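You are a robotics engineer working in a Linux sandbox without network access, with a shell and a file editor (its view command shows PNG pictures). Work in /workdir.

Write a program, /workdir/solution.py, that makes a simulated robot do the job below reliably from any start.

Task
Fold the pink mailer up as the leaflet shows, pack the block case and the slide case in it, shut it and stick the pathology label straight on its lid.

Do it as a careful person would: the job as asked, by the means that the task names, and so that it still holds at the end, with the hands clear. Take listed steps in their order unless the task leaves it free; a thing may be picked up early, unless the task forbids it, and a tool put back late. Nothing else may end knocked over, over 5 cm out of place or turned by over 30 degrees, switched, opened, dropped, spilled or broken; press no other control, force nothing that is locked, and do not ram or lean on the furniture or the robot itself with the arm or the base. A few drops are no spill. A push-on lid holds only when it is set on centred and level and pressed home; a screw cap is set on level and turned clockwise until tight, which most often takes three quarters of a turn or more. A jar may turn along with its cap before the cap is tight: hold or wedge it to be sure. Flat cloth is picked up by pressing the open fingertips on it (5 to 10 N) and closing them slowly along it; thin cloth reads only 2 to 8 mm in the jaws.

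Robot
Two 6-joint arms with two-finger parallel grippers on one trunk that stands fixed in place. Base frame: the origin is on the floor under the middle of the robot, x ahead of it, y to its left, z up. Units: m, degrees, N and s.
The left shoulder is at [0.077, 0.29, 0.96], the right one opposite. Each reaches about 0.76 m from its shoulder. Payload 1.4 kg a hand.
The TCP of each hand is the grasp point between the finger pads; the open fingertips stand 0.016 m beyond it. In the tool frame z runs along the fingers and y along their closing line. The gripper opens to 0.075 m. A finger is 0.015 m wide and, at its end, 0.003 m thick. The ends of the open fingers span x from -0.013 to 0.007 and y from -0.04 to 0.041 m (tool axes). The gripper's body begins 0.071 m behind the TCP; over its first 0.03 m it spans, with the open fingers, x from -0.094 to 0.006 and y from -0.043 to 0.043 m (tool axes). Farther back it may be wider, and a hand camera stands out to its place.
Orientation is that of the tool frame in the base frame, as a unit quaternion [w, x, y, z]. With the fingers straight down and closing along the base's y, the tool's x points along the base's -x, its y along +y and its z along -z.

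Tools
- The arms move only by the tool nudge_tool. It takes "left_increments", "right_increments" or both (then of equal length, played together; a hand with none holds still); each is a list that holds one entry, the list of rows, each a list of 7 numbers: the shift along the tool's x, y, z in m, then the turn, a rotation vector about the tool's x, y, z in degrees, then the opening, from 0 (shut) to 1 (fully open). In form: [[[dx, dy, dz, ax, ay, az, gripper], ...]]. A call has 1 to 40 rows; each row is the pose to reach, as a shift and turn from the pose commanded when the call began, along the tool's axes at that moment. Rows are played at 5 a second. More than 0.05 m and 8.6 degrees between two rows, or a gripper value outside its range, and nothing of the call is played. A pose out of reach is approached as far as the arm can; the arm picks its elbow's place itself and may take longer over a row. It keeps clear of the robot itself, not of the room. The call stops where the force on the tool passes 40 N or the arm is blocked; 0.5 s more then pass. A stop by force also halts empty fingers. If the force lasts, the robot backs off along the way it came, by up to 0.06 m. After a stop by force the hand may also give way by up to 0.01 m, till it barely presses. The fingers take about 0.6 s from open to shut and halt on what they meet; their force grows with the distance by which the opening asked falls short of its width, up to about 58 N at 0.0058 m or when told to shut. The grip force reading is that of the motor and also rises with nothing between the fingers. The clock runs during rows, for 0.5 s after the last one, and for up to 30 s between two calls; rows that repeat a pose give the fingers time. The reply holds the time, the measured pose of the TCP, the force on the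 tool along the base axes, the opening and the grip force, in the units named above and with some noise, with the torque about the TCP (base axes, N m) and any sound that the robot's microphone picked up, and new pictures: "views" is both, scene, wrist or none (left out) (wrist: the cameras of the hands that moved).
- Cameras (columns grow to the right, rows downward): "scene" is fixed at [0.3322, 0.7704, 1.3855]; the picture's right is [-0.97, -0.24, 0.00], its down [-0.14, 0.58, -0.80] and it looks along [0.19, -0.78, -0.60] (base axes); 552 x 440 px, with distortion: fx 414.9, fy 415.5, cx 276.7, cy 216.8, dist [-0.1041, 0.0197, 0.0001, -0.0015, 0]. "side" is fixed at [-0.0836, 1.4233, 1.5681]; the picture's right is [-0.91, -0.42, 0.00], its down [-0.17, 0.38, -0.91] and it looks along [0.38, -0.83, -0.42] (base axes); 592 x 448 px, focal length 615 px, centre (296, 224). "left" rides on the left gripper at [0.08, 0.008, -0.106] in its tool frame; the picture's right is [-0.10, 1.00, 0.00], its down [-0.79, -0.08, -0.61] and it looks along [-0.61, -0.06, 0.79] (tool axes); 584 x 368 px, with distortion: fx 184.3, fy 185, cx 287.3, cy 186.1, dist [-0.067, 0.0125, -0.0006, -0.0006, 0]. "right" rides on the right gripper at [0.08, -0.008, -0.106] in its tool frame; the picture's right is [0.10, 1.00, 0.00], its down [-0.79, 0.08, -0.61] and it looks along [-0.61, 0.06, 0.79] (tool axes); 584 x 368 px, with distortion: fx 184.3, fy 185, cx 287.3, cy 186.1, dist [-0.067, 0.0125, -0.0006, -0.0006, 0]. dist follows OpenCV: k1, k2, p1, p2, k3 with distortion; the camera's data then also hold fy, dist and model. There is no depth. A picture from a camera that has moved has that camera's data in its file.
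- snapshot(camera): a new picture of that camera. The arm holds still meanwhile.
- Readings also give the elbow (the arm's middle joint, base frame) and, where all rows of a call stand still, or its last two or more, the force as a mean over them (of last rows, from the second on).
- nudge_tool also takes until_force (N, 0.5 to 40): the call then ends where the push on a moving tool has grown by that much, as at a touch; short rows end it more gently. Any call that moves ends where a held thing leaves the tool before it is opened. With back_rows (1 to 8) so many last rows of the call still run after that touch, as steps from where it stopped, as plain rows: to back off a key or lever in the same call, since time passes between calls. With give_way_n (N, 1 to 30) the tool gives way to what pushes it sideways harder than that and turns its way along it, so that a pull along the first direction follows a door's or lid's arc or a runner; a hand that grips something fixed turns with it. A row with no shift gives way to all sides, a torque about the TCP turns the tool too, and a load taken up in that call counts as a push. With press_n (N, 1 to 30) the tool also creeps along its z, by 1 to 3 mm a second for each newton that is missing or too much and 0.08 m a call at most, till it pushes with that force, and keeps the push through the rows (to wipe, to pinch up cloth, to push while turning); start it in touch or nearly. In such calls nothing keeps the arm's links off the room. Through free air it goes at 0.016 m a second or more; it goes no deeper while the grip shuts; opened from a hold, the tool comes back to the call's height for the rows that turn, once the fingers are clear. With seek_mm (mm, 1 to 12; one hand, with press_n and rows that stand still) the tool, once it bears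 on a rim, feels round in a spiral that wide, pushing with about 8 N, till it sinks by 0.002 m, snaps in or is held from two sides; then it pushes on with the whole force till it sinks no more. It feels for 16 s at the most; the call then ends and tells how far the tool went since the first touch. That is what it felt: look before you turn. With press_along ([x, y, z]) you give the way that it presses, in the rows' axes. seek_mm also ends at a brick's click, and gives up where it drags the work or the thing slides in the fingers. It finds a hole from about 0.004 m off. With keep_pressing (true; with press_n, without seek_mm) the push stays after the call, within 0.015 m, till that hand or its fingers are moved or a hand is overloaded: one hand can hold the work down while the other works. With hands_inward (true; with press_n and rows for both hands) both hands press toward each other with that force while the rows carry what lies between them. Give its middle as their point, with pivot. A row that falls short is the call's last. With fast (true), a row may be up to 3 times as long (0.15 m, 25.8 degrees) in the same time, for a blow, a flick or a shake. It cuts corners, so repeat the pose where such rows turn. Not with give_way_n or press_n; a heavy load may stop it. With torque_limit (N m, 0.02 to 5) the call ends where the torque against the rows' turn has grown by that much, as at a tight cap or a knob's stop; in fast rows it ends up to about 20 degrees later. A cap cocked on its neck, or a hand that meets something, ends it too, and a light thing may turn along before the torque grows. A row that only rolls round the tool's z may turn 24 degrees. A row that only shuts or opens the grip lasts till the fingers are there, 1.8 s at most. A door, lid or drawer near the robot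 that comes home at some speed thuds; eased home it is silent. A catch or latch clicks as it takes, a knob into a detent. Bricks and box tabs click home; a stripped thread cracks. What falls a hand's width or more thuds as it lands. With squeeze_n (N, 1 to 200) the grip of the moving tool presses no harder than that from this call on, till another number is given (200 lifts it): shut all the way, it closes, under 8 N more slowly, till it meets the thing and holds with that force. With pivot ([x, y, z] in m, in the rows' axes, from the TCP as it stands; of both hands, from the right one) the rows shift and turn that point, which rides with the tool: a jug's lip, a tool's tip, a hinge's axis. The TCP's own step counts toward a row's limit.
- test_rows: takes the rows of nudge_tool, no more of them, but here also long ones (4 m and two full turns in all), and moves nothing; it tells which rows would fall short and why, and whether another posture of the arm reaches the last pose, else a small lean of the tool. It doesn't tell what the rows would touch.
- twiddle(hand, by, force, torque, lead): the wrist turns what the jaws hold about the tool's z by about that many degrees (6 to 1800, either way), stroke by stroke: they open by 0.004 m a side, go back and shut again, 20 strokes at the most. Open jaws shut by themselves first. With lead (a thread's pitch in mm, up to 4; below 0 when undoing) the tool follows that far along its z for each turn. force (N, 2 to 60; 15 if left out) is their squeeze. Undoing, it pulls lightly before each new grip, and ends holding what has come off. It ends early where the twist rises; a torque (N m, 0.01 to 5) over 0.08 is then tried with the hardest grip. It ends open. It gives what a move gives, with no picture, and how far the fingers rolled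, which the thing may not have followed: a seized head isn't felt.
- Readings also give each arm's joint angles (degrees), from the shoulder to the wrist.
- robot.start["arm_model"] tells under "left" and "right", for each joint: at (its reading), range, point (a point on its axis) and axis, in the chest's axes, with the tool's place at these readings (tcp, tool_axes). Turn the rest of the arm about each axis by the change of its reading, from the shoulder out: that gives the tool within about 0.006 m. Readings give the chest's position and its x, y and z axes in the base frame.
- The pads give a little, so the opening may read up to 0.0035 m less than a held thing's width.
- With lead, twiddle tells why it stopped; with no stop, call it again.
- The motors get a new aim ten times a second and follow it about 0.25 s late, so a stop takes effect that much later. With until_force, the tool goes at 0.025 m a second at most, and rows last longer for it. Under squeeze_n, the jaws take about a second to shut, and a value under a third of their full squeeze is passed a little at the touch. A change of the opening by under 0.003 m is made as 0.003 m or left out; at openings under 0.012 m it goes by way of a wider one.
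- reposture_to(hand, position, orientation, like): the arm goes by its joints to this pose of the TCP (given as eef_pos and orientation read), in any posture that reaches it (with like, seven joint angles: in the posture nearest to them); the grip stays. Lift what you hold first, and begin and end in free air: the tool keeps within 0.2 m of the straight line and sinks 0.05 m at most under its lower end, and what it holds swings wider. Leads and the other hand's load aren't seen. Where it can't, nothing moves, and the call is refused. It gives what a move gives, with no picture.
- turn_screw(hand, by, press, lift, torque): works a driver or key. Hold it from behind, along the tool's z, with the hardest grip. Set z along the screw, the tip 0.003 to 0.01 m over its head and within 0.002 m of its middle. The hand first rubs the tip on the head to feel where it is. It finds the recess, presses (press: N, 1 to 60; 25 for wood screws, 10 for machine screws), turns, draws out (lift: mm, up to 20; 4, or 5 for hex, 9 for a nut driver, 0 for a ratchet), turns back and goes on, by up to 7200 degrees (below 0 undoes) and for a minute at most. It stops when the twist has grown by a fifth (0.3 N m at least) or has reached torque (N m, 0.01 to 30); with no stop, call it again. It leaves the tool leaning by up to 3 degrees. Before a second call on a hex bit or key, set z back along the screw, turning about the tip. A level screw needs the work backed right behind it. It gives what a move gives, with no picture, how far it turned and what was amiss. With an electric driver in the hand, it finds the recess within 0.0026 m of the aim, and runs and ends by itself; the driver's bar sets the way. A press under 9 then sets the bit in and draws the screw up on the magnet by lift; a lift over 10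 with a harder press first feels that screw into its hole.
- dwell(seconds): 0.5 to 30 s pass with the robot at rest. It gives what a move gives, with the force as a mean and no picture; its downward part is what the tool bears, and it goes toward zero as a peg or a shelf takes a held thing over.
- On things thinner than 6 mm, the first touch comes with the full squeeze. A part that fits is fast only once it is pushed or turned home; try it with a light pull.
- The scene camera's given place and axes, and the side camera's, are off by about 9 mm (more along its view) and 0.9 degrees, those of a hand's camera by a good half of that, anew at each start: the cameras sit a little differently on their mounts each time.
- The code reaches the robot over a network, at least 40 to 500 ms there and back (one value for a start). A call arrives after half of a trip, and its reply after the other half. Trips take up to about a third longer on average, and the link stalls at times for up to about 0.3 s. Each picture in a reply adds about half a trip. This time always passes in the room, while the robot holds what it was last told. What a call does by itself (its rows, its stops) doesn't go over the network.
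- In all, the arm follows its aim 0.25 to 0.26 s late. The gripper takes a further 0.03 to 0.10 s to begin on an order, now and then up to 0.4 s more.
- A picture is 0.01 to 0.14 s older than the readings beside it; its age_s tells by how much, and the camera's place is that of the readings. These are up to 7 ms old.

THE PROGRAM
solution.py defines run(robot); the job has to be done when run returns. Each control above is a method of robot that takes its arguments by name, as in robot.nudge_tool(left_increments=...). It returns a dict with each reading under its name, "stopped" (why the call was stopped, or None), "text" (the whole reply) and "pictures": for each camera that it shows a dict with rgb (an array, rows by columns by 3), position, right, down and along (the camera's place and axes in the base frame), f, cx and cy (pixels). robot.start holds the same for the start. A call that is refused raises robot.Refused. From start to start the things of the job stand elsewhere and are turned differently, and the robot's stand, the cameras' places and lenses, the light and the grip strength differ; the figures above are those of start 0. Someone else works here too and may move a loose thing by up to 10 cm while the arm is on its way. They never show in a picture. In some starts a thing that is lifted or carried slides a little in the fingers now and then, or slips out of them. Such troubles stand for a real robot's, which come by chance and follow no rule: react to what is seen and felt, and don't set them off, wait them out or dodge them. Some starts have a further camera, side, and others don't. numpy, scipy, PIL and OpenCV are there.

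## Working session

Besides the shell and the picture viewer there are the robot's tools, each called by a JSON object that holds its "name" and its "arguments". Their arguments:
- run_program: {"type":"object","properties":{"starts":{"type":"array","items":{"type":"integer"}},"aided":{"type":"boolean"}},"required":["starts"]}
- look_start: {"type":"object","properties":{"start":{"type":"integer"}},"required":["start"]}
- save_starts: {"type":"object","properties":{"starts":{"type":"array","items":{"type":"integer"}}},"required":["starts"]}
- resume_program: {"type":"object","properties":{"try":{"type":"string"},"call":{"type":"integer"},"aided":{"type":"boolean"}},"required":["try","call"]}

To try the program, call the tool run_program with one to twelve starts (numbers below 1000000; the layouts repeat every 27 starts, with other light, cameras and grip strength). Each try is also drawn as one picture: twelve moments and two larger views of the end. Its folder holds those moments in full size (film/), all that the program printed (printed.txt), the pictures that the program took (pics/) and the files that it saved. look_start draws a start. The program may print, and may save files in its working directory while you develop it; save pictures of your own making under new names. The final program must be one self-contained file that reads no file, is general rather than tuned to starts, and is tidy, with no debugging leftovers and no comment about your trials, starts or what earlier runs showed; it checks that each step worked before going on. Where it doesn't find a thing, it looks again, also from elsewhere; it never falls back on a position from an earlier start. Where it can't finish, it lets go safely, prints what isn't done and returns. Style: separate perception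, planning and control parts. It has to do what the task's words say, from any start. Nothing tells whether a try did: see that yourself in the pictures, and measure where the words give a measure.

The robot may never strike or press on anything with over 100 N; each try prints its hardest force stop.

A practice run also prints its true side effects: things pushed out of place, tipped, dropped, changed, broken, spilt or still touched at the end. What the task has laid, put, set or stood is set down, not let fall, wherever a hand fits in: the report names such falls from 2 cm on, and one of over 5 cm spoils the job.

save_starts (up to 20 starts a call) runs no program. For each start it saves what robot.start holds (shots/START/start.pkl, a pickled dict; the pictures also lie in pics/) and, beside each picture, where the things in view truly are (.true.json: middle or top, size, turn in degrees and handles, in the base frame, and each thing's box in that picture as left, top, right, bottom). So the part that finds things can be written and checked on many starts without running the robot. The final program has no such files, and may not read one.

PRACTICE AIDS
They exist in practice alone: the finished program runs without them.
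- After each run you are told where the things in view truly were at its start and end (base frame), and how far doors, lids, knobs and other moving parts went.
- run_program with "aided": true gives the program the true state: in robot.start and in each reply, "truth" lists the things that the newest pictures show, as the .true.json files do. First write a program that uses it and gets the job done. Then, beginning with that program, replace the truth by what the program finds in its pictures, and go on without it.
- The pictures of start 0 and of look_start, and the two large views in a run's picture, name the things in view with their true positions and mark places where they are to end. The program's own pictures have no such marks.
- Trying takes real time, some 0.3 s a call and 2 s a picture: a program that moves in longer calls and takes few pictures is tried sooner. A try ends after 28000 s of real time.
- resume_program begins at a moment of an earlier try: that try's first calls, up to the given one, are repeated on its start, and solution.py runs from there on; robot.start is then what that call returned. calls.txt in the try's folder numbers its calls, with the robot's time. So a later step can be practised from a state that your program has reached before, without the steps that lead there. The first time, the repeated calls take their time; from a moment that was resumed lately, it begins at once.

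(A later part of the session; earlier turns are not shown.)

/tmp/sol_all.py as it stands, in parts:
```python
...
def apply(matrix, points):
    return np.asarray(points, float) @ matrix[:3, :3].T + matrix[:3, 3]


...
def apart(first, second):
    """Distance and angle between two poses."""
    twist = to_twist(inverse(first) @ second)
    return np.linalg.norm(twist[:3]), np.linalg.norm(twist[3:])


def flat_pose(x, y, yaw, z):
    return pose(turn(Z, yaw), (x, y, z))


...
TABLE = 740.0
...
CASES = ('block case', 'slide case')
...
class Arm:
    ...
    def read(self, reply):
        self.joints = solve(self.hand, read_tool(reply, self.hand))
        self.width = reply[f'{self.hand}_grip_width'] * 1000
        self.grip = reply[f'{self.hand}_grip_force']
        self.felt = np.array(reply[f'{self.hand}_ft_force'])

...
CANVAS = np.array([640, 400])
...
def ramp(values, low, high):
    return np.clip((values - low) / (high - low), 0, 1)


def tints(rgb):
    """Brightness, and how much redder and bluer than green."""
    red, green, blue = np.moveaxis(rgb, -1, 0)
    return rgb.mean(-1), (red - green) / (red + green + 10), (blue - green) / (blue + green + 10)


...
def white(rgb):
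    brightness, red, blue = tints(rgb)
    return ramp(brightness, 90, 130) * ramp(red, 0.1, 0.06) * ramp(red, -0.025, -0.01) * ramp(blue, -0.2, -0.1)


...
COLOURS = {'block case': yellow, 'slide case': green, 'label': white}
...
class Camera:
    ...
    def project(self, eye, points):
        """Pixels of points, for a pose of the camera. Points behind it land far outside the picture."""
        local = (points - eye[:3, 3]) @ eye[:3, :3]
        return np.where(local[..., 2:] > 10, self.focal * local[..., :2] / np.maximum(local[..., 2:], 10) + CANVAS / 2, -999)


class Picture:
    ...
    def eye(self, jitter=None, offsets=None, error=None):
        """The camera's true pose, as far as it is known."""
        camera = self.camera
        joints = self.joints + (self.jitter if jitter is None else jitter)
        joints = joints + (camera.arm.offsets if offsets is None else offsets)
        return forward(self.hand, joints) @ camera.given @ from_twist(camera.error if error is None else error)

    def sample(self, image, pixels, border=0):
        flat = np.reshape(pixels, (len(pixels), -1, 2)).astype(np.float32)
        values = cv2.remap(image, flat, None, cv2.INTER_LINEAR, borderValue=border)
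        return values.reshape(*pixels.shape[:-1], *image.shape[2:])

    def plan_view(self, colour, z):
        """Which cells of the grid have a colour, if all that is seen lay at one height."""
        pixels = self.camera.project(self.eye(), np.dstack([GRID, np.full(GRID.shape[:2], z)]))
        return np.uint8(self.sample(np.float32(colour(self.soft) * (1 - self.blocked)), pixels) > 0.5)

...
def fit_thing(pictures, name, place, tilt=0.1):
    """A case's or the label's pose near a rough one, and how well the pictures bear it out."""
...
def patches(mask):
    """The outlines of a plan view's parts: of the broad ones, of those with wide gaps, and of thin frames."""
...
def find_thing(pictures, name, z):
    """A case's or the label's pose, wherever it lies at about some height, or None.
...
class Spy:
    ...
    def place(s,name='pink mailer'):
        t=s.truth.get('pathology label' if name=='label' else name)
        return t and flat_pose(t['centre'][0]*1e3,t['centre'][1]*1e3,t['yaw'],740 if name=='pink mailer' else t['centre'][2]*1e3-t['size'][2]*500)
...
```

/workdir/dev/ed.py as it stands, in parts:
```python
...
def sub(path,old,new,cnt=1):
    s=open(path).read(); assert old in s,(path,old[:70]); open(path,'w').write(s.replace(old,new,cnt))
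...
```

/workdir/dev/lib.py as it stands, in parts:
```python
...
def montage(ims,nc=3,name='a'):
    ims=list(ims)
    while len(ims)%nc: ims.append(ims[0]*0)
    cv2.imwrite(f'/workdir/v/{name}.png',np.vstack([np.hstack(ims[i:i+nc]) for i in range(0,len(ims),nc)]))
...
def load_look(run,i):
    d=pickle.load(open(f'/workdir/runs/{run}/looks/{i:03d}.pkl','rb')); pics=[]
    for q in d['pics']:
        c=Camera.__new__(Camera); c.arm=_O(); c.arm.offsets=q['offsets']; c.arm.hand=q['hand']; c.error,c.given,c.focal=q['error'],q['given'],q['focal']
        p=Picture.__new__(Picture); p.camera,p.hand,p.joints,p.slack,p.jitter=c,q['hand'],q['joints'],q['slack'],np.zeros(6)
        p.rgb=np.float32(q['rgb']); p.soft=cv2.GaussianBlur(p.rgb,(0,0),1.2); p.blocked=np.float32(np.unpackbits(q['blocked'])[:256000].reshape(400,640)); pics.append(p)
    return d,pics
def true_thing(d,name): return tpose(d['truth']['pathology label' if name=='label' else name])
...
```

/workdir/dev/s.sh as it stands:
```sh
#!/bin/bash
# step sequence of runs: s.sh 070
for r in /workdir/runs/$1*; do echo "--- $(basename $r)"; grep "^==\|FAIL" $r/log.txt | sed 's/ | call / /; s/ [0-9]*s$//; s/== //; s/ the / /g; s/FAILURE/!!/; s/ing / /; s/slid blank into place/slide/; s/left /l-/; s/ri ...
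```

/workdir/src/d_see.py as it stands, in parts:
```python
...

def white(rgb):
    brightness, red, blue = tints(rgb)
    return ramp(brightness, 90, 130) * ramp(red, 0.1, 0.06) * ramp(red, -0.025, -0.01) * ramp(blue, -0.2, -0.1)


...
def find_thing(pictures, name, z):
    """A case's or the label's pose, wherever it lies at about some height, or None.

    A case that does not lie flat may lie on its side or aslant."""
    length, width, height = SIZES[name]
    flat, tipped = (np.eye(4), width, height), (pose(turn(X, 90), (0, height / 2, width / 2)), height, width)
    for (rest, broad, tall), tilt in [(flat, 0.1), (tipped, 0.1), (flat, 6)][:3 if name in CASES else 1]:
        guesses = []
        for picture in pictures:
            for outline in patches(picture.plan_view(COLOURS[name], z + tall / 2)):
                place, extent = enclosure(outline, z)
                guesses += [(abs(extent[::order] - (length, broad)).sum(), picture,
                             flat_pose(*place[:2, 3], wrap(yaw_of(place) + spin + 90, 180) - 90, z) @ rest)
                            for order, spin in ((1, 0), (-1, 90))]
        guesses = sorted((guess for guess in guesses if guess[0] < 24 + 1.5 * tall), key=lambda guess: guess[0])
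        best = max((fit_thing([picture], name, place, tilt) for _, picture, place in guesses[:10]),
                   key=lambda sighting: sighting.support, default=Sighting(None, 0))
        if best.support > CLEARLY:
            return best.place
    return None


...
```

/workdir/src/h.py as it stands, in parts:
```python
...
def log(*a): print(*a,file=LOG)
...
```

View /workdir/v/a.png

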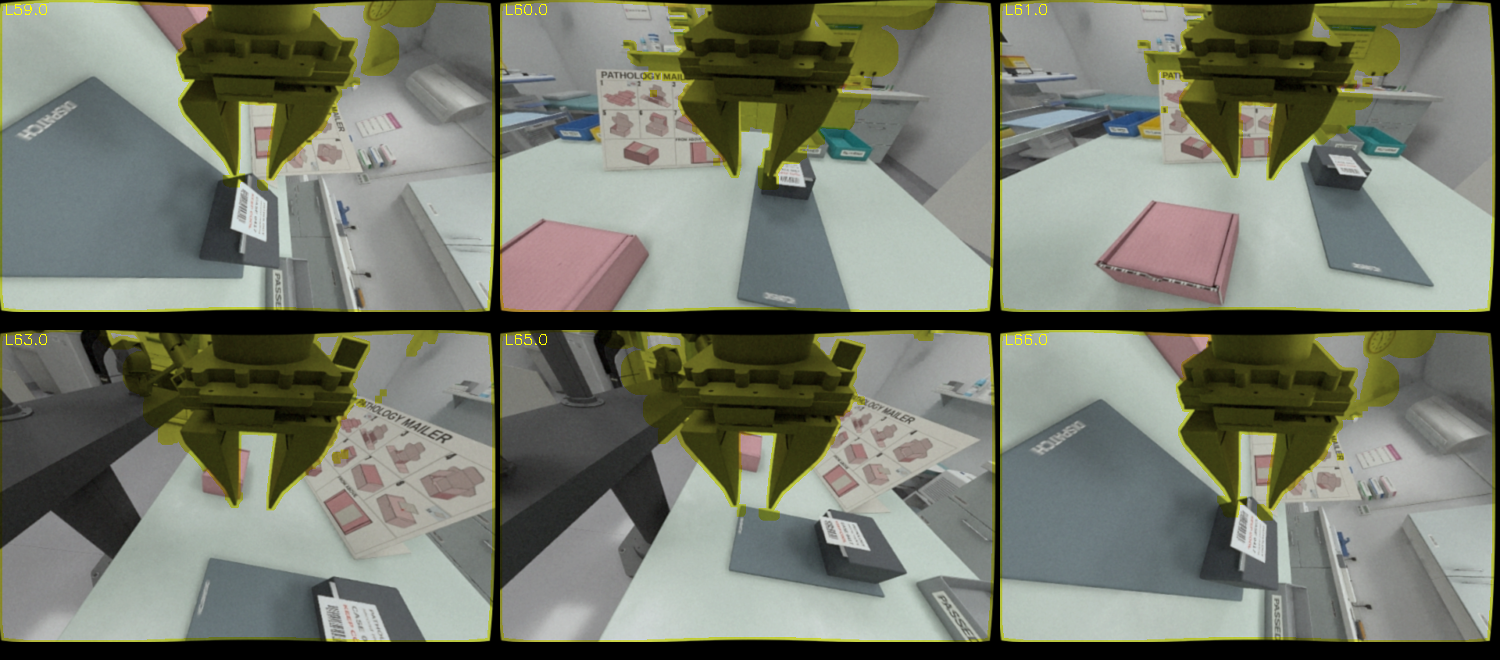

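```bash
cd /workdir; cat dev/lib.py | head -40; cat > dev/t4.py <<'E'
exec(open('/workdir/dev/lib.py').read())
ims=[]
for r,i in (('084_start94',59),('084_start94',66),('084_start94',61),('084_start94',65)):
    d,p=load_look(r,i); p=p[0]
    w=white(p.soft); b,rd,bl=tints(p.soft)
    print(d.keys(), p.camera.gains)
    ims.append(cv2.cvtColor(np.uint8(w*255),cv2.COLOR_GRAY2BGR)[::-1,::-1])
    pl=flat_pose(634.3,-276.6,-91.8,824)
    s=fit_thing([p],'label',pl); print(s.support,s.place[:3,3])
    px=p.camera.project(p.eye(),apply(s.place,np.array([(x,y,0) for x in range(-25,26,3) for y in range(-40,41,3)])))
    v=p.sample(p.soft,px); v=v[v.mean(1)>np.percentile(v.mean(1),60)]
    print(np.percentile(np.array(tints(v)),(10,50,90),axis=1).round(3).T)
montage(ims,2)
E
python3 dev/t4.py
```

```text
import glob,sys,pickle
for _f in sorted(glob.glob('/workdir/src/[a-g]_*.py')): exec(compile(open(_f).read(),_f,'exec'))
np.set_printoptions(precision=1, suppress=True, linewidth=170)
LIB=1
class _A:
    def __init__(s,h): s.goal=PARK[h]; s.hand=h; s.offsets=np.zeros(6); s.gap=0; s.force=NO_FORCE
PL=Planner({h:_A(h) for h in HANDS})
import json,time,os
class _R:
    def __init__(s,start): s.start=start
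def truth_of(s): return {t['name']:t for c in ('side','scene','left','right') if os.path.exists(f'/workdir/shots/{s}/pics/000_{c}.true.json') for t in json.load(open(f'/workdir/shots/{s}/pics/000_{c}.true.json'))['things']}
def tpose(t,z=None): return flat_pose(t['centre'][0]*1e3,t['centre'][1]*1e3,t['yaw'],t['centre'][2]*1e3-t['size'][2]*500 if z is None else z)
def draw(pic,faces,colour=pink,radius=2,zoom=1):
    im=np.clip(pic.rgb,0,255)[...,::-1]*(1-.0*pic.blocked[...,None]); im=(255*(im/255)**.8).astype(np.uint8); im[...,0][pic.blocked>.5]//=3
    im=cv2.resize(im,None,fx=zoom,fy=zoom,interpolation=cv2.INTER_CUBIC)
    if faces:
        e0=pic.expected_edges(faces)[0]; e,s=pic.find_edges(faces,colour,radius)
        for p,k in zip(e0.pixels,s): cv2.circle(im,tuple(int(v) for v in ((p+.5)*zoom-.5)*8),8,(0,int(255*k),int(255*(1-k))) if k>.3 else (255,0,0),-1,cv2.LINE_AA,3)
    return im[::-1,::-1].copy()
def montage(ims,nc=3,name='a'):
    ims=list(ims)
    while len(ims)%nc: ims.append(ims[0]*0)
    cv2.imwrite(f'/workdir/v/{name}.png',np.vstack([np.hstack(ims[i:i+nc]) for i in range(0,len(ims),nc)]))
class _O: pass
def load_look(run,i):
    d=pickle.load(open(f'/workdir/runs/{run}/looks/{i:03d}.pkl','rb')); pics=[]
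    for q in d['pics']:
        c=Camera.__new__(Camera); c.arm=_O(); c.arm.offsets=q['offsets']; c.arm.hand=q['hand']; c.error,c.given,c.focal=q['error'],q['given'],q['focal']
        p=Picture.__new__(Picture); p.camera,p.hand,p.joints,p.slack,p.jitter=c,q['hand'],q['joints'],q['slack'],np.zeros(6)
        p.rgb=np.float32(q['rgb']); p.soft=cv2.GaussianBlur(p.rgb,(0,0),1.2); p.blocked=np.float32(np.unpackbits(q['blocked'])[:256000].reshape(400,640)); pics.append(p)
    return d,pics
def true_thing(d,name): return tpose(d['truth']['pathology label' if name=='label' else name])
def scatter(x,y,v,lo,hi,xo=(),yo=(),title='',W=480,H=400):
    im=np.full((H,W,3),255,np.uint8); x0,x1,y0,y1=min(x),max(x),min(y),max(y); f=lambda a,b:(int(30+(a-x0)/(x1-x0)*(W-40)),int(H-20-(b-y0)/(y1-y0)*(H-40)))
    for a,b in zip(xo,yo): cv2.circle(im,f(a,b),1,(150,150,150),-1)
    col=cv2.applyColorMap(np.uint8(np.clip((np.asarray(v)-lo)/(hi-lo),0,1)*255)[:,None],cv2.COLORMAP_JET)[:,0]
    for a,b,c in zip(x,y,col): cv2.circle(im,f(a,b),3,tuple(map(int,c)),-1)
    cv2.putText(im,'%s x %.0f..%.0f y %.0f..%.0f'%(title,x0,x1,y0,y1),(5,14),0,.5,(0,0,0)); return imTraceback (most recent call last):
  File "/workdir/dev/t4.py", line 6, in <module>
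    print(d.keys(), p.camera.gains)
                    ^^^^^^^^^^^^^^
AttributeError: 'Camera' object has no attribute 'gains'
```

View /workdir/v/a.png

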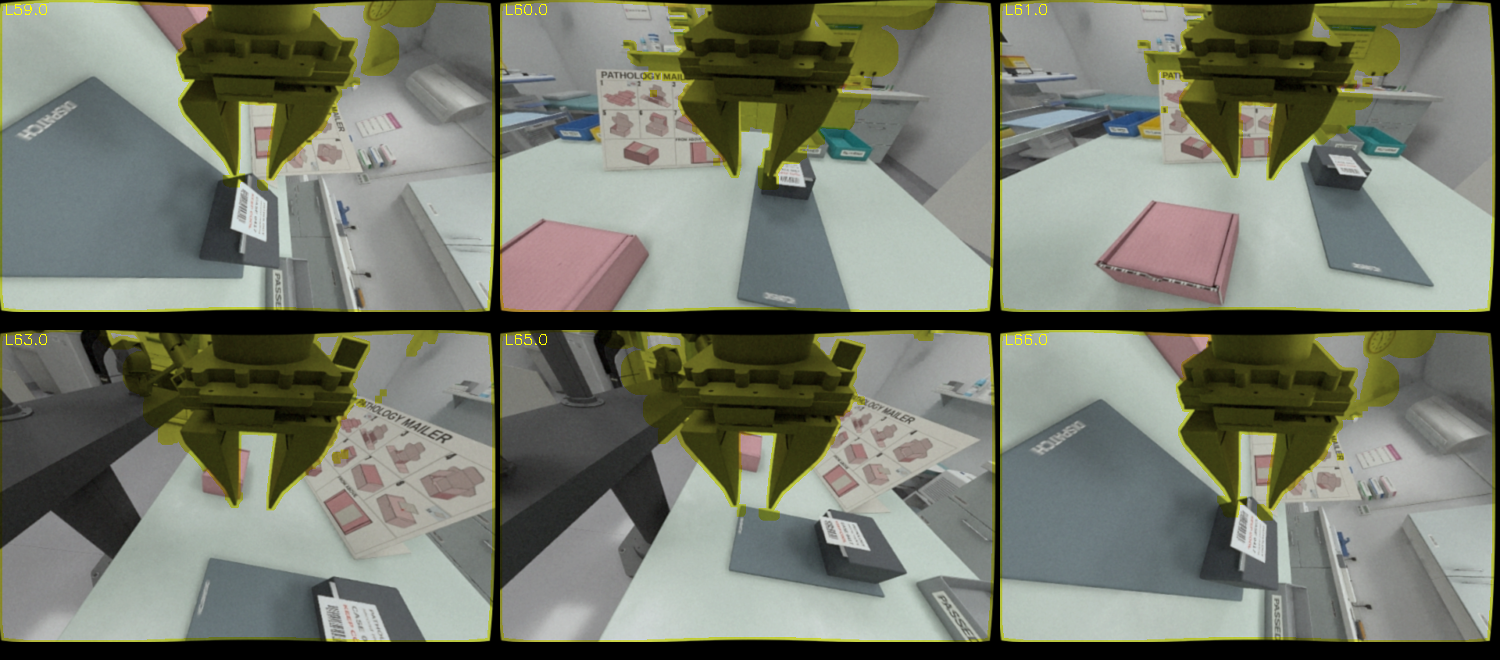

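```bash
cd /workdir; sed -i 's/print(d.keys(), p.camera.gains)/print(d.keys())/; s/^montage(ims,2)/montage([cv2.resize(i,(480,300)) for i in ims],2)/' dev/t4.py; python3 dev/t4.py; grep -n "HEIGHTS\b.*=\|SIZES =" src/*.py | head -3
```

```text
dict_keys(['kind', 'n', 'pics', 'truth', 'true_angles', 'fresh', 'name', 'z', 'seen'])
0.23307035401354093 [ 643.1 -272.3  825. ]
[[195.2 199.9 205.6]
 [ -0.   -0.   -0. ]
 [ -0.   -0.    0. ]]
dict_keys(['kind', 'n', 'pics', 'truth', 'true_angles', 'fresh', 'name', 'z', 'seen'])
0.3578264739050267 [ 632.2 -277.4  824.7]
[[191.8 195.7 201.8]
 [ -0.   -0.    0. ]
 [ -0.   -0.   -0. ]]
dict_keys(['kind', 'n', 'pics', 'truth', 'true_angles', 'fresh', 'name', 'z', 'seen'])
0.43785024513940607 [ 634.  -276.2  825.4]
[[183.8 185.6 188.7]
 [ -0.   -0.    0. ]
 [ -0.   -0.   -0. ]]
dict_keys(['kind', 'n', 'pics', 'truth', 'true_angles', 'fresh', 'name', 'z', 'seen'])
0.4715880667663838 [ 633.7 -277.   825.1]
[[183.7 187.3 193.5]
 [ -0.   -0.    0. ]
 [ -0.   -0.   -0. ]]
src/a_geom.py:164:SIZES = {'block case': (72, 46, 20), 'slide case': (84, 32, 18), 'label': (60, 85, 0)}
src/a_geom.py:165:HEIGHTS = {'block case': 8, 'slide case': 8, 'label': 83}
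```

View /workdir/v/a.png

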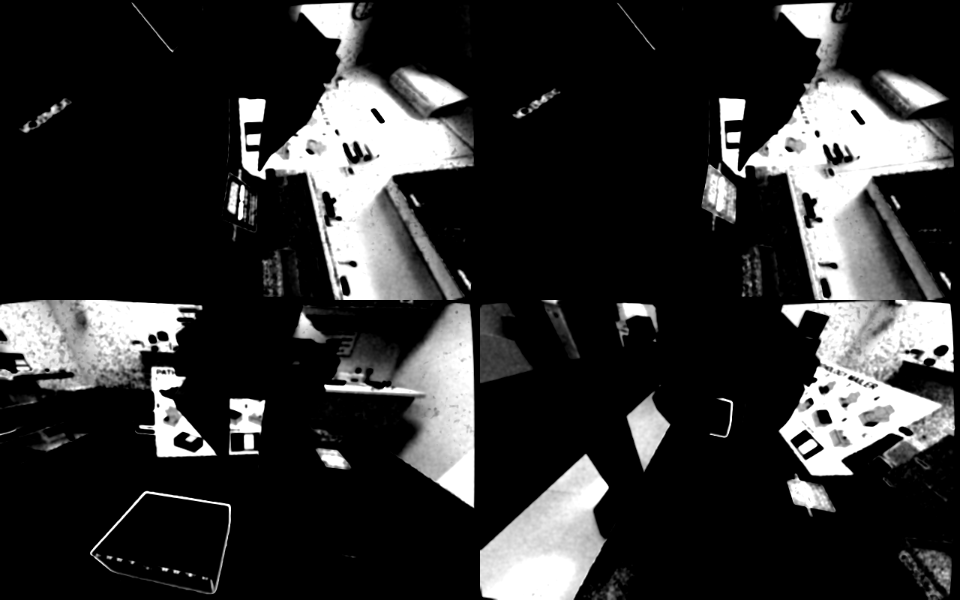

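```bash
cd /workdir; grep -n "def \|^class " src/h.py; sed -n '/def find_thing/,/^def /p' src/h.py | head -30; cat > dev/t4.py <<'E'
exec(open('/workdir/dev/lib.py').read())
import re
np.set_printoptions(precision=3)
for r in sorted(glob.glob('runs/08[134]_*')):
    out=[]
    for l in open(r+'/log.txt'):
        m=re.search(r'THING#(\d+) label',l)
        if not m or int(m.group(1))<20: continue
        d,p=load_look(r[5:],int(m.group(1))); p=p[0]
        pl=d['seen'] if d['seen'] is not None else None
        if pl is None:
            pl=fit_thing([p],'label',flat_pose(634.3,-276.6,-91.8,824)).place
        px=p.camera.project(p.eye(),apply(pl,np.array([(x,y,0) for x in range(-25,26,3) for y in range(-40,41,3)])))
        v=p.sample(p.soft,px); v=v[v.mean(1)>np.percentile(v.mean(1),60)]
        pix=p.camera.project(p.eye(), np.array(list(product(range(300, 700, 8), range(-350, 400, 8), [TABLE]))))
        c=p.soft[tuple(pix[((pix >= 0) & (pix < CANVAS)).all(1)].astype(int).T[::-1])]
        c=c[c.mean(1)>.75*np.percentile(c.mean(1),90)]; rd=tints(c)[1]; c=c[rd<np.percentile(rd,10)+.05]
        out.append('L%s T%s s%.2f'%(np.median(np.array(tints(v)),1),np.median(np.array(tints(c)),1),fit_thing([p],'label',pl).support))
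        if len(out)>=(1 if '94' not in r else 8): break
    print(r[5:],'\n    '.join(out))
E
python3 dev/t4.py
```

```text
5:def _alarm(*a): raise SystemExit('WATCHDOG')
11:def log(*a): print(*a,file=LOG)
12:def vec(v,f='%.1f'): return '['+' '.join(f%x for x in v)+']'
13:def angs(a,fresh=None): return ' '.join('%s=%.0f%s'%(SHORT[n],v,'' if fresh is None or n in fresh else '?') for n,v in a.items() if abs(v)>2.5)
15:class Spy:
16:    def __init__(s,robot):
20:    def note(s,r):
27:    def __getattr__(s,name):
29:        def call(**k):
37:    def place(s,name='pink mailer'):
40:    def news(s):
48:    def text(s):
51:def wrapm(cls,name):
52:    def deco(g):
56:def caller():
59:def _move(f,A,*a,**k):
73:def _rooms(f,P,*a):
78:def _choose(f,P,options,trial,*a,**k):
80:    def t(*o):
91:def rel(a,b): d=inverse(b)@a; return vec(d[:3,3])+'%.1f'%yaw_of(d)
92:def pack_pic(p): return dict(hand=p.hand,joints=p.joints,slack=JOINT_SLACK,rgb=np.uint8(np.clip(p.rgb+.5,0,255)),blocked=np.packbits(p.blocked>.5),offsets=p.camera.arm.offsets,error=p.camera.error,given=p.camera.given,focal=p.camera.focal)
93:def dump(kind,pictures,**k):
98:def _fit(f,*a,**k):
102:def _track(f,pictures,mailer,unsure):
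109:def _thing(f,pictures,name,z):
113:def _fthing(f,pictures,name,place,*a):
118:def _lies(f,picture,name,mailer):
121:def _cal(f,E,pictures,blank):
125:def _fail(f,e,*a): f(e,*a); log(' FAILURE',*a,caller())
126:def state(job):
130:def _attempt(f,job,action,creases):
136:def _init(f,job,robot):
138:def restore(job,path):
145:def run(robot):
081_start17 L[210.029  -0.006  -0.003] T[186.348  -0.037  -0.027] s0.76
081_start23 L[225.563   0.005  -0.018] T[183.713  -0.037  -0.028] s0.78
081_start25 
081_start28 L[186.017   0.005  -0.016] T[158.499  -0.036  -0.026] s0.77
081_start29 
081_start30 
081_start34 
081_start37 L[194.028  -0.012  -0.001] T[175.948  -0.038  -0.029] s0.61
081_start46 
081_start47 L[200.561   0.003  -0.01 ] T[184.436  -0.039  -0.026] s0.78
081_start53 
081_start8 
083_start55 L[202.794   0.005  -0.015] T[168.291  -0.037  -0.027] s0.77
083_start56 L[203.668   0.004  -0.017] T[165.594  -0.035  -0.027] s0.79
083_start57 L[201.523   0.015  -0.014] T[173.97   -0.037  -0.026] s0.78
083_start58 L[214.018   0.008  -0.017] T[179.532  -0.035  -0.027] s0.77
083_start59 
083_start60 L[212.795   0.     -0.013] T[162.364  -0.036  -0.027] s0.80
083_start61 
083_start62 L[197.318  -0.004  -0.01 ] T[171.832  -0.033  -0.025] s0.77
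083_start64 L[208.249   0.005  -0.015] T[169.033  -0.037  -0.026] s0.79
083_start73 L[209.38   -0.001  -0.014] T[179.145  -0.038  -0.029] s0.79
083_start79 L[204.776   0.002  -0.017] T[164.963  -0.036  -0.027] s0.79
083_start80 
084_start107 L[225.383   0.     -0.015] T[175.158  -0.037  -0.027] s0.77
084_start81 L[228.779   0.007  -0.013] T[180.878  -0.035  -0.026] s0.76
084_start84 L[213.709   0.004  -0.014] T[173.273  -0.036  -0.027] s0.78
084_start88 L[207.909   0.009  -0.011] T[176.796  -0.034  -0.027] s0.77
084_start90 
084_start92 L[227.968   0.009  -0.017] T[187.859  -0.036  -0.026] s0.78
084_start93 L[209.667   0.004  -0.017] T[158.399  -0.036  -0.026] s0.78
084_start94 L[199.933  -0.022  -0.003] T[174.703  -0.039  -0.029] s0.23
    L[180.901  -0.014  -0.004] T[170.6    -0.038  -0.027] s0.29
    L[185.567  -0.011  -0.007] T[173.868  -0.038  -0.027] s0.44
    L[155.482  -0.015  -0.011] T[190.26   -0.037  -0.026] s0.02
    L[189.464  -0.016  -0.004] T[162.721  -0.038  -0.028] s0.31
    L[nan nan nan] T[169.805  -0.038  -0.028] s0.00
    L[186.862  -0.012  -0.009] T[174.167  -0.037  -0.026] s0.47
    L[195.731  -0.015  -0.003] T[168.515  -0.039  -0.029] s0.36
084_start95 L[226.337  -0.007   0.   ] T[203.608  -0.038  -0.027] s0.75
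084_start96 L[211.181   0.001  -0.015] T[168.955  -0.036  -0.026] s0.76
084_start97 L[202.146   0.002  -0.015] T[167.629  -0.037  -0.028] s0.77
084_start99 L[200.493   0.002  -0.012] T[173.816  -0.037  -0.027] s0.77
numpy/_core/fromnumeric.py:3860: RuntimeWarning: Mean of empty slice.
  return _methods._mean(a, axis=axis, dtype=dtype,
numpy/_core/_methods.py:136: RuntimeWarning: invalid value encountered in divide
  ret = um.true_divide(
```

```bash
cd /workdir; sed -n 109,160p src/h.py | cut -c1-260; cat dev/m1.py | head -20; cat > dev/t4.py <<'E'
exec(open('/workdir/dev/lib.py').read())
import re
old=white
def new(rgb):
    brightness, red, blue = tints(rgb)
    return ramp(brightness, 90, 130) * ramp(red, 0.1, 0.06) * ramp(np.maximum(red, red + blue + 0.02), -0.025, -0.01) * ramp(blue, -0.2, -0.1)
def use(f):
    global white
    white=f; COLOURS['label']=f
for r in sorted(glob.glob('runs/'+sys.argv[1])):
    out=[]
    for l in open(r+'/log.txt'):
        m=re.search(r'(THING|FIT\w*)#(\d+) label',l)
        if not m: continue
        d,p=load_look(r[5:],int(m.group(2))); s=[]
        for f in (old,new):
            use(f)
            if m.group(1)=='THING':
                pl=find_thing(p,'label',d['z']); s.append('--' if pl is None else '%.0f%s'%(100*max(fit_thing([q],'label',pl).support for q in p),'' if apart(pl,true_thing(d,'label'))[0]<30 else '!'))
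            else: s.append('%.0f'%(100*fit_thing(p,'label',d['place'],4).support))
        out.append(m.group(1)[0]+m.group(2)+':'+'>'.join(s))
        if len(out)>11: break
    print(r[5:],' '.join(out),flush=True)
E
(python3 dev/t4.py '084_*' > /tmp/a.txt 2>&1 &  python3 dev/t4.py '08[13]_*[357]' > /tmp/b.txt 2>&1; wait); cat /tmp/a.txt /tmp/b.txt
```

```text
def _thing(f,pictures,name,z):
    p=f(pictures,name,z); i=dump('thing',pictures,name=name,z=z,seen=p); t=SPY.place(name)
    log(' THING#%s'%i,name,'%.2f'%LAST_FIT.support,'NONE' if p is None else vec(p[:3,3])+'%.1f'%yaw_of(p)+(' err'+rel(p,t) if t is not None else '')); return p
@wrapm(None,'fit_thing')
def _fthing(f,pictures,name,place,*a):
    p=f(pictures,name,place,*a)
    if 'find_thing' not in caller(): log(' HELD#%s'%dump('held',pictures,name=name,place=place,seen=p.place),name,'%.2f'%p.support,rel(p.place,place))
    return p
@wrapm(None,'lies_in')
def _lies(f,picture,name,mailer):
    r=f(picture,name,mailer); log(' LIES#%s'%dump('lies',[picture],name=name,place=mailer.place),name,r); return r
@wrapm(Eyes,'calibrate')
def _cal(f,E,pictures,blank):
    m=f(E,pictures,blank); i=dump('cal',pictures,place=blank.place,seen=m and (m.place,m.angles))
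    log(' CAL#%s'%i,'%d/%d'%(len(E.series[-1][1]) if m else 0,len(pictures)),'NONE' if m is None else vec(place_of(m))+('err'+rel(m.place,SPY.place()) if SPY.truth else '')+' strain'+vec([abs(p.jitter/JOINT_SLACK).max() for p in pictures]),*[vec(E.arms[h].offs
@wrapm(Failure,'__init__')
def _fail(f,e,*a): f(e,*a); log(' FAILURE',*a,caller())
def state(job):
    return dict(n=SPY.n,arms={h:job.arms[h].__dict__ for h in HANDS},mailer=(job.mailer.place,job.mailer.angles),table=job.table.__dict__,things=job.things,done=job.done,obstacles=job.planner.obstacles,
        cams={h:(job.eyes[h].error,job.eyes[h].gains,job.eyes[h].given) for h in HANDS},series=len(job.eyes.series),angles=SPY.angles,truth=SPY.truth)
@wrapm(Job,'attempt')
def _attempt(f,job,action,creases):
    name=next(job.steps())[0]
    if STOP_AT and any(w in name for w in STOP_AT) or job.tries[name]>TWEAK.get('tries',99): pickle.dump(state(job),open('ck_%d.pkl'%SPY.n,'wb')); log('== stop at call',SPY.n); raise SystemExit
    log('==',name,'| call',SPY.n,'%.0fs'%SPY.time); pickle.dump(state(job),open('ck_%d.pkl'%SPY.n,'wb'))
    f(job,action,creases)
@wrapm(Job,'__init__')
def _init(f,job,robot):
    global JOB; f(job,robot); JOB=job
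def restore(job,path):
    d=pickle.load(open('/workdir/runs/'+path+'.pkl','rb')); SPY.n=TWEAK.get('n',d['n']); SPY.angles=d['angles']; SPY.truth=d['truth']
    job.mailer=Mailer(*d['mailer']); job.table=Table.__new__(Table); job.table.__dict__=d['table']; job.things=d['things']; job.done=d['done']; job.planner.obstacles=d['obstacles']; job.eyes.series=[None]*d['series']; job.survey=lambda:None
    for h in HANDS:
        job.arms[h].__dict__.update(d['arms'][h]); job.arms[h].__dict__.update(TWEAK.get(h,{})); job.eyes[h].error,job.eyes[h].gains,job.eyes[h].given=d['cams'][h]
        if 'FAKE' in globals(): FAKE.cmd[h]=job.arms[h].command; FAKE.nudge_tool(**{h+'_increments':[[[0]*6+[job.arms[h].gap/75]]]})
RESUME=None; _run=run
def run(robot):
    if RESUME: wrapm(Job,'__init__')(lambda f,job,r:(f(job,r),restore(job,RESUME))[0])
    try: _run(Spy(robot))
    except SystemExit as e: log('EXIT',e)
    except Exception: log(traceback.format_exc()); print(traceback.format_exc()[-600:])
    log('== end call',SPY.n,'%.0fs'%SPY.time,SPY.text())
TWEAK={'peek':['catch','bend','push_over','straighten','set_front_ear','raise_back','roll_over','lock_side','shift_box','pack','start_tuck','shut_lid','tuck_in','follow','lay_label','take_label'],'cams':['scene']}
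084_start107 T3:81>81 T9:81>81 T90:77>76
084_start81 T3:79>79 T9:79>79 T55:76>75
084_start84 T3:75>75 T9:75>75 T61:78>78
084_start88 T3:79>79 T11:79>79 T63:77>77
084_start90 T3:77>77 T11:77>76
084_start92 T3:75>-- T9:75>-- T57:78>78
084_start93 T3:81>81 T11:81>81 T54:78>78
084_start94 T3:68>69 T13:68>69 T59:-->73 T60:-->59 T61:-->74 T62:-->-- T63:-->-- T64:-->-- T65:47>75 T66:-->77 T67:-->60 T68:-->72
084_start95 T3:80>80 T11:80>80 T66:75>75
084_start96 T3:82>82 T9:82>82 T59:76>76
084_start97 T3:77>77 T9:77>77 T64:77>77
084_start99 T3:76>76 T9:76>76 T64:77>77
081_start17 T3:78>78 T19:78>78 T62:76>75
081_start23 T3:80>80 T19:80>80 T74:78>78
081_start25 T3:79>79 T9:80>79
081_start37 T3:76>76 T9:76>76 T65:61>78
081_start47 T3:82>82 T11:82>82 T54:78>78
081_start53 T3:81>81 T9:81>81
083_start55 T3:82>82 T11:82>82 T57:77>77
083_start57 T3:75>75 T11:75>75 T65:78>77
083_start73 T3:79>79 T11:79>79 T53:79>79
```

```bash
cd /workdir; cat dev/ed.py; cat > /tmp/e.py <<'E'
exec(open('/workdir/dev/ed.py').read())
sub(D,'''def white(rgb):
    brightness, red, blue = tints(rgb)
    return ramp(brightness, 90, 130) * ramp(red, 0.1, 0.06) * ramp(red, -0.025, -0.01) * ramp(blue, -0.2, -0.1)
''','''def white(rgb, bluish=True):
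    brightness, red, blue = tints(rgb)
    unlike_table = ramp(red + bluish * np.maximum(blue + 0.02, 0), -0.025, -0.01)
    return ramp(brightness, 90, 130) * ramp(red, 0.1, 0.06) * unlike_table * ramp(blue, -0.2, -0.1)
''')
sub(D,'''    for (rest, broad, tall), tilt in [(flat, 0.1), (tipped, 0.1), (flat, 6)][:3 if name in CASES else 1]:
        guesses = []
        for picture in pictures:
            for outline in patches(picture.plan_view(COLOURS[name], z + tall / 2)):''','''    own = COLOURS[name]
    others = [(own, tipped, 0.1), (own, flat, 6)] if name in CASES else [(partial(white, bluish=False), flat, 0.1)]
    for colour, (rest, broad, tall), tilt in [(own, flat, 0.1), *others]:
        guesses = []
        for picture in pictures:
            for outline in patches(picture.plan_view(colour, z + tall / 2)):''')
E
python3 /tmp/e.py; cat > dev/t4.py <<'E'
exec(open('/workdir/dev/lib.py').read())
import re
for r in sorted(glob.glob('runs/'+sys.argv[1])):
    out=[]
    for l in open(r+'/log.txt'):
        m=re.search(r'(THING|HELD)#(\d+) (label|block case|slide case) (\S+) (\S+)',l)
        if not m: continue
        d,p=load_look(r[5:],int(m.group(2))); n=m.group(3)
        if m.group(1)=='THING':
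            pl=find_thing(p,n,d['z']); s='--' if pl is None else '%.0f'%(100*max(fit_thing([q],n,pl).support for q in p))
            if (pl is None)!=(d['seen'] is None): s+='(CHANGED)'
            elif pl is not None and apart(pl,d['seen'])[0]>2: s+='(d%.0f)'%apart(pl,d['seen'])[0]
        else: s=m.group(4)[2:]+'>%.0f'%(100*fit_thing(p,n,d['place'],4 if n=='label' else .1).support)
        out.append(m.group(1)[0]+n[0]+':'+s)
        if len(out)>24: break
    print(r[5:],' '.join(out),flush=True)
E
(python3 dev/t4.py '084_*[0-4]' > /tmp/a.txt 2>&1 &  python3 dev/t4.py '084_*[5-9]' > /tmp/b.txt 2>&1; wait); cat /tmp/a.txt /tmp/b.txt; dev/s.sh 084 | cut -c1-700 | grep -A2 "95\|107\|81"
```

```text
G='/workdir/src/g_job.py'; F='/workdir/src/f_skills.py'; P='/workdir/src/e_plan.py'; C='/workdir/src/c_ctl.py'; D='/workdir/src/d_see.py'; A='/workdir/src/a_geom.py'; H='/workdir/src/h.py'
def sub(path,old,new,cnt=1):
    s=open(path).read(); assert old in s,(path,old[:70]); open(path,'w').write(s.replace(old,new,cnt))
def between(path,a,b,new):
    s=open(path).read(); i=s.index(a); j=s.index(b,i); open(path,'w').write(s[:i]+new+s[j:])
084_start81 Tb:86 Ts:72 Tl:79 Tb:86 Ts:67 Tl:79 Tb:83 Hb:70>71 Ts:73 Hs:62>62 Tl:75 Hl:07>9 Hl:79>78 Hl:84>84
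084_start84 Tb:81 Ts:54 Tl:75 Tb:81 Ts:54 Tl:75(d9) Tb:67 Tb:74 Tb:85 Hb:66>65 Ts:78 Hs:57>57 Tl:78 Hl:00>1 Hl:77>75 Hl:84>84
084_start90 Tb:77 Ts:57 Tl:77 Tb:77 Ts:56 Tl:76
084_start92 Tb:77 Ts:52 Tl:75 Tb:76 Ts:52 Tl:75 Tb:56 Tb:86 Tb:71 Hb:67>67 Ts:80 Hs:60>60 Tl:78 Hl:02>4 Hl:70>69 Hl:83>83
084_start93 Tb:77 Ts:77 Tl:81 Tb:78 Ts:76 Tl:81 Tb:75 Hb:67>65 Ts:84 Hs:69>69 Tl:78 Hl:15>0 Hl:72>72 Hl:84>84
084_start94 Tb:71(d3) Ts:82 Tl:69 Tb:70(d2) Ts:82 Tl:69 Tb:83 Tb:82 Hb:65>65 Ts:80 Hs:71>70 Tl:73(CHANGED) Tl:59(CHANGED) Tl:74(CHANGED) Tl:-- Tl:-- Tl:-- Tl:75 Tl:77(CHANGED) Tl:60(CHANGED) Tl:72(CHANGED) Tl:-- Tl:-- Tl:-- Tl:59(CHANGED)
084_start107 Tb:74 Ts:58 Tl:81 Tb:74 Ts:56 Tl:81 Tb:59 Tb:84 Tb:79 Hb:64>66 Ts:79 Ts:-- Ts:54 Ts:77 Hs:61>63 Tl:76 Hl:17>4 Hl:76>76 Hl:85>85
084_start88 Tb:80 Ts:78 Tl:79 Tb:80 Ts:78 Tl:79 Tb:69 Hb:72>72 Ts:79 Hs:60>59 Tl:77 Hl:18>22 Hl:77>76 Hl:84>84
084_start95 Tb:72 Ts:85 Tl:80 Tb:72 Ts:85 Tl:80 Tb:80 Tb:77 Tb:85 Tb:82 Hb:64>64 Ts:85 Ts:82 Ts:46 Ts:85 Hs:65>65 Tl:75 Hl:23>25 Hl:77>77 Hl:84>84
084_start96 Tb:80 Ts:80 Tl:82 Tb:80 Ts:80 Tl:82 Tb:72 Hb:54>54 Ts:88 Hs:62>62 Tl:76 Hl:04>4 Hl:72>73 Hl:85>85
084_start97 Tb:80 Ts:63 Tl:77 Tb:80 Ts:64 Tl:77 Tb:66 Hb:61>60 Ts:77 Hs:62>62 Tl:77 Hl:01>1 Hl:77>77 Hl:85>85
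084_start99 Tb:80 Ts:57 Tl:76 Tb:81 Ts:55 Tl:76 Tb:81 Hb:62>62 Ts:80 Ts:71 Ts:81 Hs:59>59 Tl:77 Hl:07>7 Hl:72>71 Hl:84>84
--- 084_start107
slide 18;study blank 27;bend a front ear up 48;bend front wall up 62;rais front wall 77;slide 86;straighten l-front ear 96;fold front wall 106;fold l-front ear 122;bend l-back ear up 129;bend l-back ear up 140;fold l-back ear 151;fold r-front ear 162;bend r-back ear up 171;slide 186;bend r-back ear up 196;bend r-back ear up 210;bend r-back ear up 221;bend r-back ear up 232;bend r-back ear up 243;bend r-back ear up 254;fold r-back ear 265;mak back and r-walls 277; !! r-side wall does not lock close_side<close_right;mak back and r-walls 398;mak l-wall 464;slid box into place 493;pack block case 506; !! block case lies too close to someth plan_grip<hover<pack;pack block case 512;pack slide case
--- 084_start81
slide 18;study blank 27;slide 50;bend a front ear up 59;bend front wall up 75; !! a move was stopped in row 4 (r-hand): force on tool passed its limit at 40 N;bend front wall up 92;rais front wall 106;straighten l-front ear 114;fold front wall 120;fold l-front ear 135;bend l-back ear up 142;fold l-back ear 153;fold r-front ear 164;bend r-back ear up 173;fold r-back ear 189;mak back and r-walls 200;mak l-wall 252;slid box into place 280;pack block case 293;pack slide case 311;fold tuck flap 329;fold r-wing 342;fold l-wing 354;shutt lid 373;peel label off 414;lay label on lid 429;press label down 441;end call 458 1132s M(426 40 1|-91 t0) F=89 B=91? Lid=92 Tk=88 RFE=90 RBE=90? RO=;
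--- 084_start84
--
slide 18;slide 27;study blank 36;bend a front ear up 52;bend front wall up 66;bend front wall up 77;slide 88;bend front wall up 98;slide 112;bend front wall up 122;slide 136;bend front wall up 146;bend front wall up 160;slide 171;bend front wall up 181;slide 195;bend front wall up 205;slide 220;bend front wall up 230;slide 244;bend front wall up 254; !! bend front wall up did not work ;end call 272 600s M(524 196 2|-98 t0) F=6 LFE=56;
--- 084_start92
slide 18;study blank 27;slide 50;bend a front ear up 59;bend a front ear up 75;bend front wall up 87;rais front wall 99;straighten l-front ear 107;fold front wall 113;fold l-front ear 127;bend l-back ear up 134;fold l-back ear 145;fold r-front ear 156;bend r-back ear up 165;bend r-back ear up 180;fold r-back ear 191;mak back and r-walls 202;mak l-wall 249;slid box into place 277;pack block case 290; !! block case lies too close to someth plan_grip<hover<pack;pack block case 294; !! block case lies too close to someth plan_grip<hover<pack;pack block case 298;pack slide case 314;fold tuck flap 331;fold r-wing 344;fold l-wing 356;shutt lid 375;peel label off 414;lay label on lid 421;press label
--- 084_start93
slide 18;slide 27;study blank 36;bend a front ear up 58;bend a front ear up 72;bend front wall up 83;rais front wall 94;straighten l-front ear 102;fold front wall 108;fold l-front ear 124;bend l-back ear up 131;fold l-back ear 142;fold r-front ear 153;bend r-back ear up 162;fold r-back ear 177;mak back and r-walls 189;mak l-wall 236;slid box into place 264;pack block case 278;pack slide case 296;fold tuck flap 312;fold r-wing 325;fold l-wing 337;shutt lid 357;peel label off 396;lay label on lid 405;press label down 417;end call 434 976s M(440 37 1|-92 t0) F=89 B=91? Lid=92? Tk=88? RFE=90 RBE=90? RO;
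--
slide 18;slide 27;slide 36;study blank 45;bend a front ear up 67;bend front wall up 81;rais front wall 92;straighten l-front ear 100;fold front wall 106;fold l-front ear 122;bend l-back ear up 133;fold l-back ear 148;fold r-front ear 160;bend r-back ear up 169;fold r-back ear 184;mak back and r-walls 196;mak l-wall 322;pack block case 355; !! block case lies too close to someth plan_grip<hover<pack;pack block case 362;pack slide case 380;fold tuck flap 397;fold r-wing 413;fold l-wing 425;shutt lid 445;peel label off 484; !! label was not found spot<hover<take_label;peel label off 518; !! label was not found spot<hover<take_label;peel label off 538; !! label was not found spot<hover<take_labe
--- 084_start95
slide 18;slide 27;study blank 36;bend a front ear up 58;bend front wall up 72;rais front wall 84;straighten l-front ear 93;fold front wall 99;fold l-front ear 115;bend l-back ear up 122;fold l-back ear 133;fold r-front ear 148;bend r-back ear up 157;bend r-back ear up 173;fold r-back ear 184;mak back and r-walls 195;mak l-wall 243;slid box into place 272;pack block case 285; !! block case is not in hand check_hold<pack;pack block case 305; !! block case lies too close to someth plan_grip<hover<pack;pack block case 318;pack slide case 334; !! there is no room for hands choose<plan_grip<hover;pack slide case 342;fold tuck flap 359;fold r-wing 372;fold l-wing 384;shutt lid 403;peel label off 44
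--- 084_start96
slide 18;study blank 27;bend a front ear up 49;bend front wall up 63;rais front wall 74;slide 82;straighten l-front ear 92;fold front wall 102;fold l-front ear 118;bend l-back ear up 129;fold l-back ear 144;fold r-front ear 155;bend r-back ear up 164; !! mailer has moved approach<hold_down<hold_floor;slide 175;bend r-back ear up 184;fold r-back ear 198;mak back and r-walls 209;mak l-wall 250;slid box into place 279;pack block case 292;pack slide case 310;fold tuck flap 326;fold r-wing 339;fold l-wing 351;shutt lid 370;peel label off 410;lay label on lid 417;press label down 430;end call 447 1002s M(428 41 1|-88 t0) F=89 B=91? Lid=92 Tk=88? RFE=90 RBE=90? RO;
```

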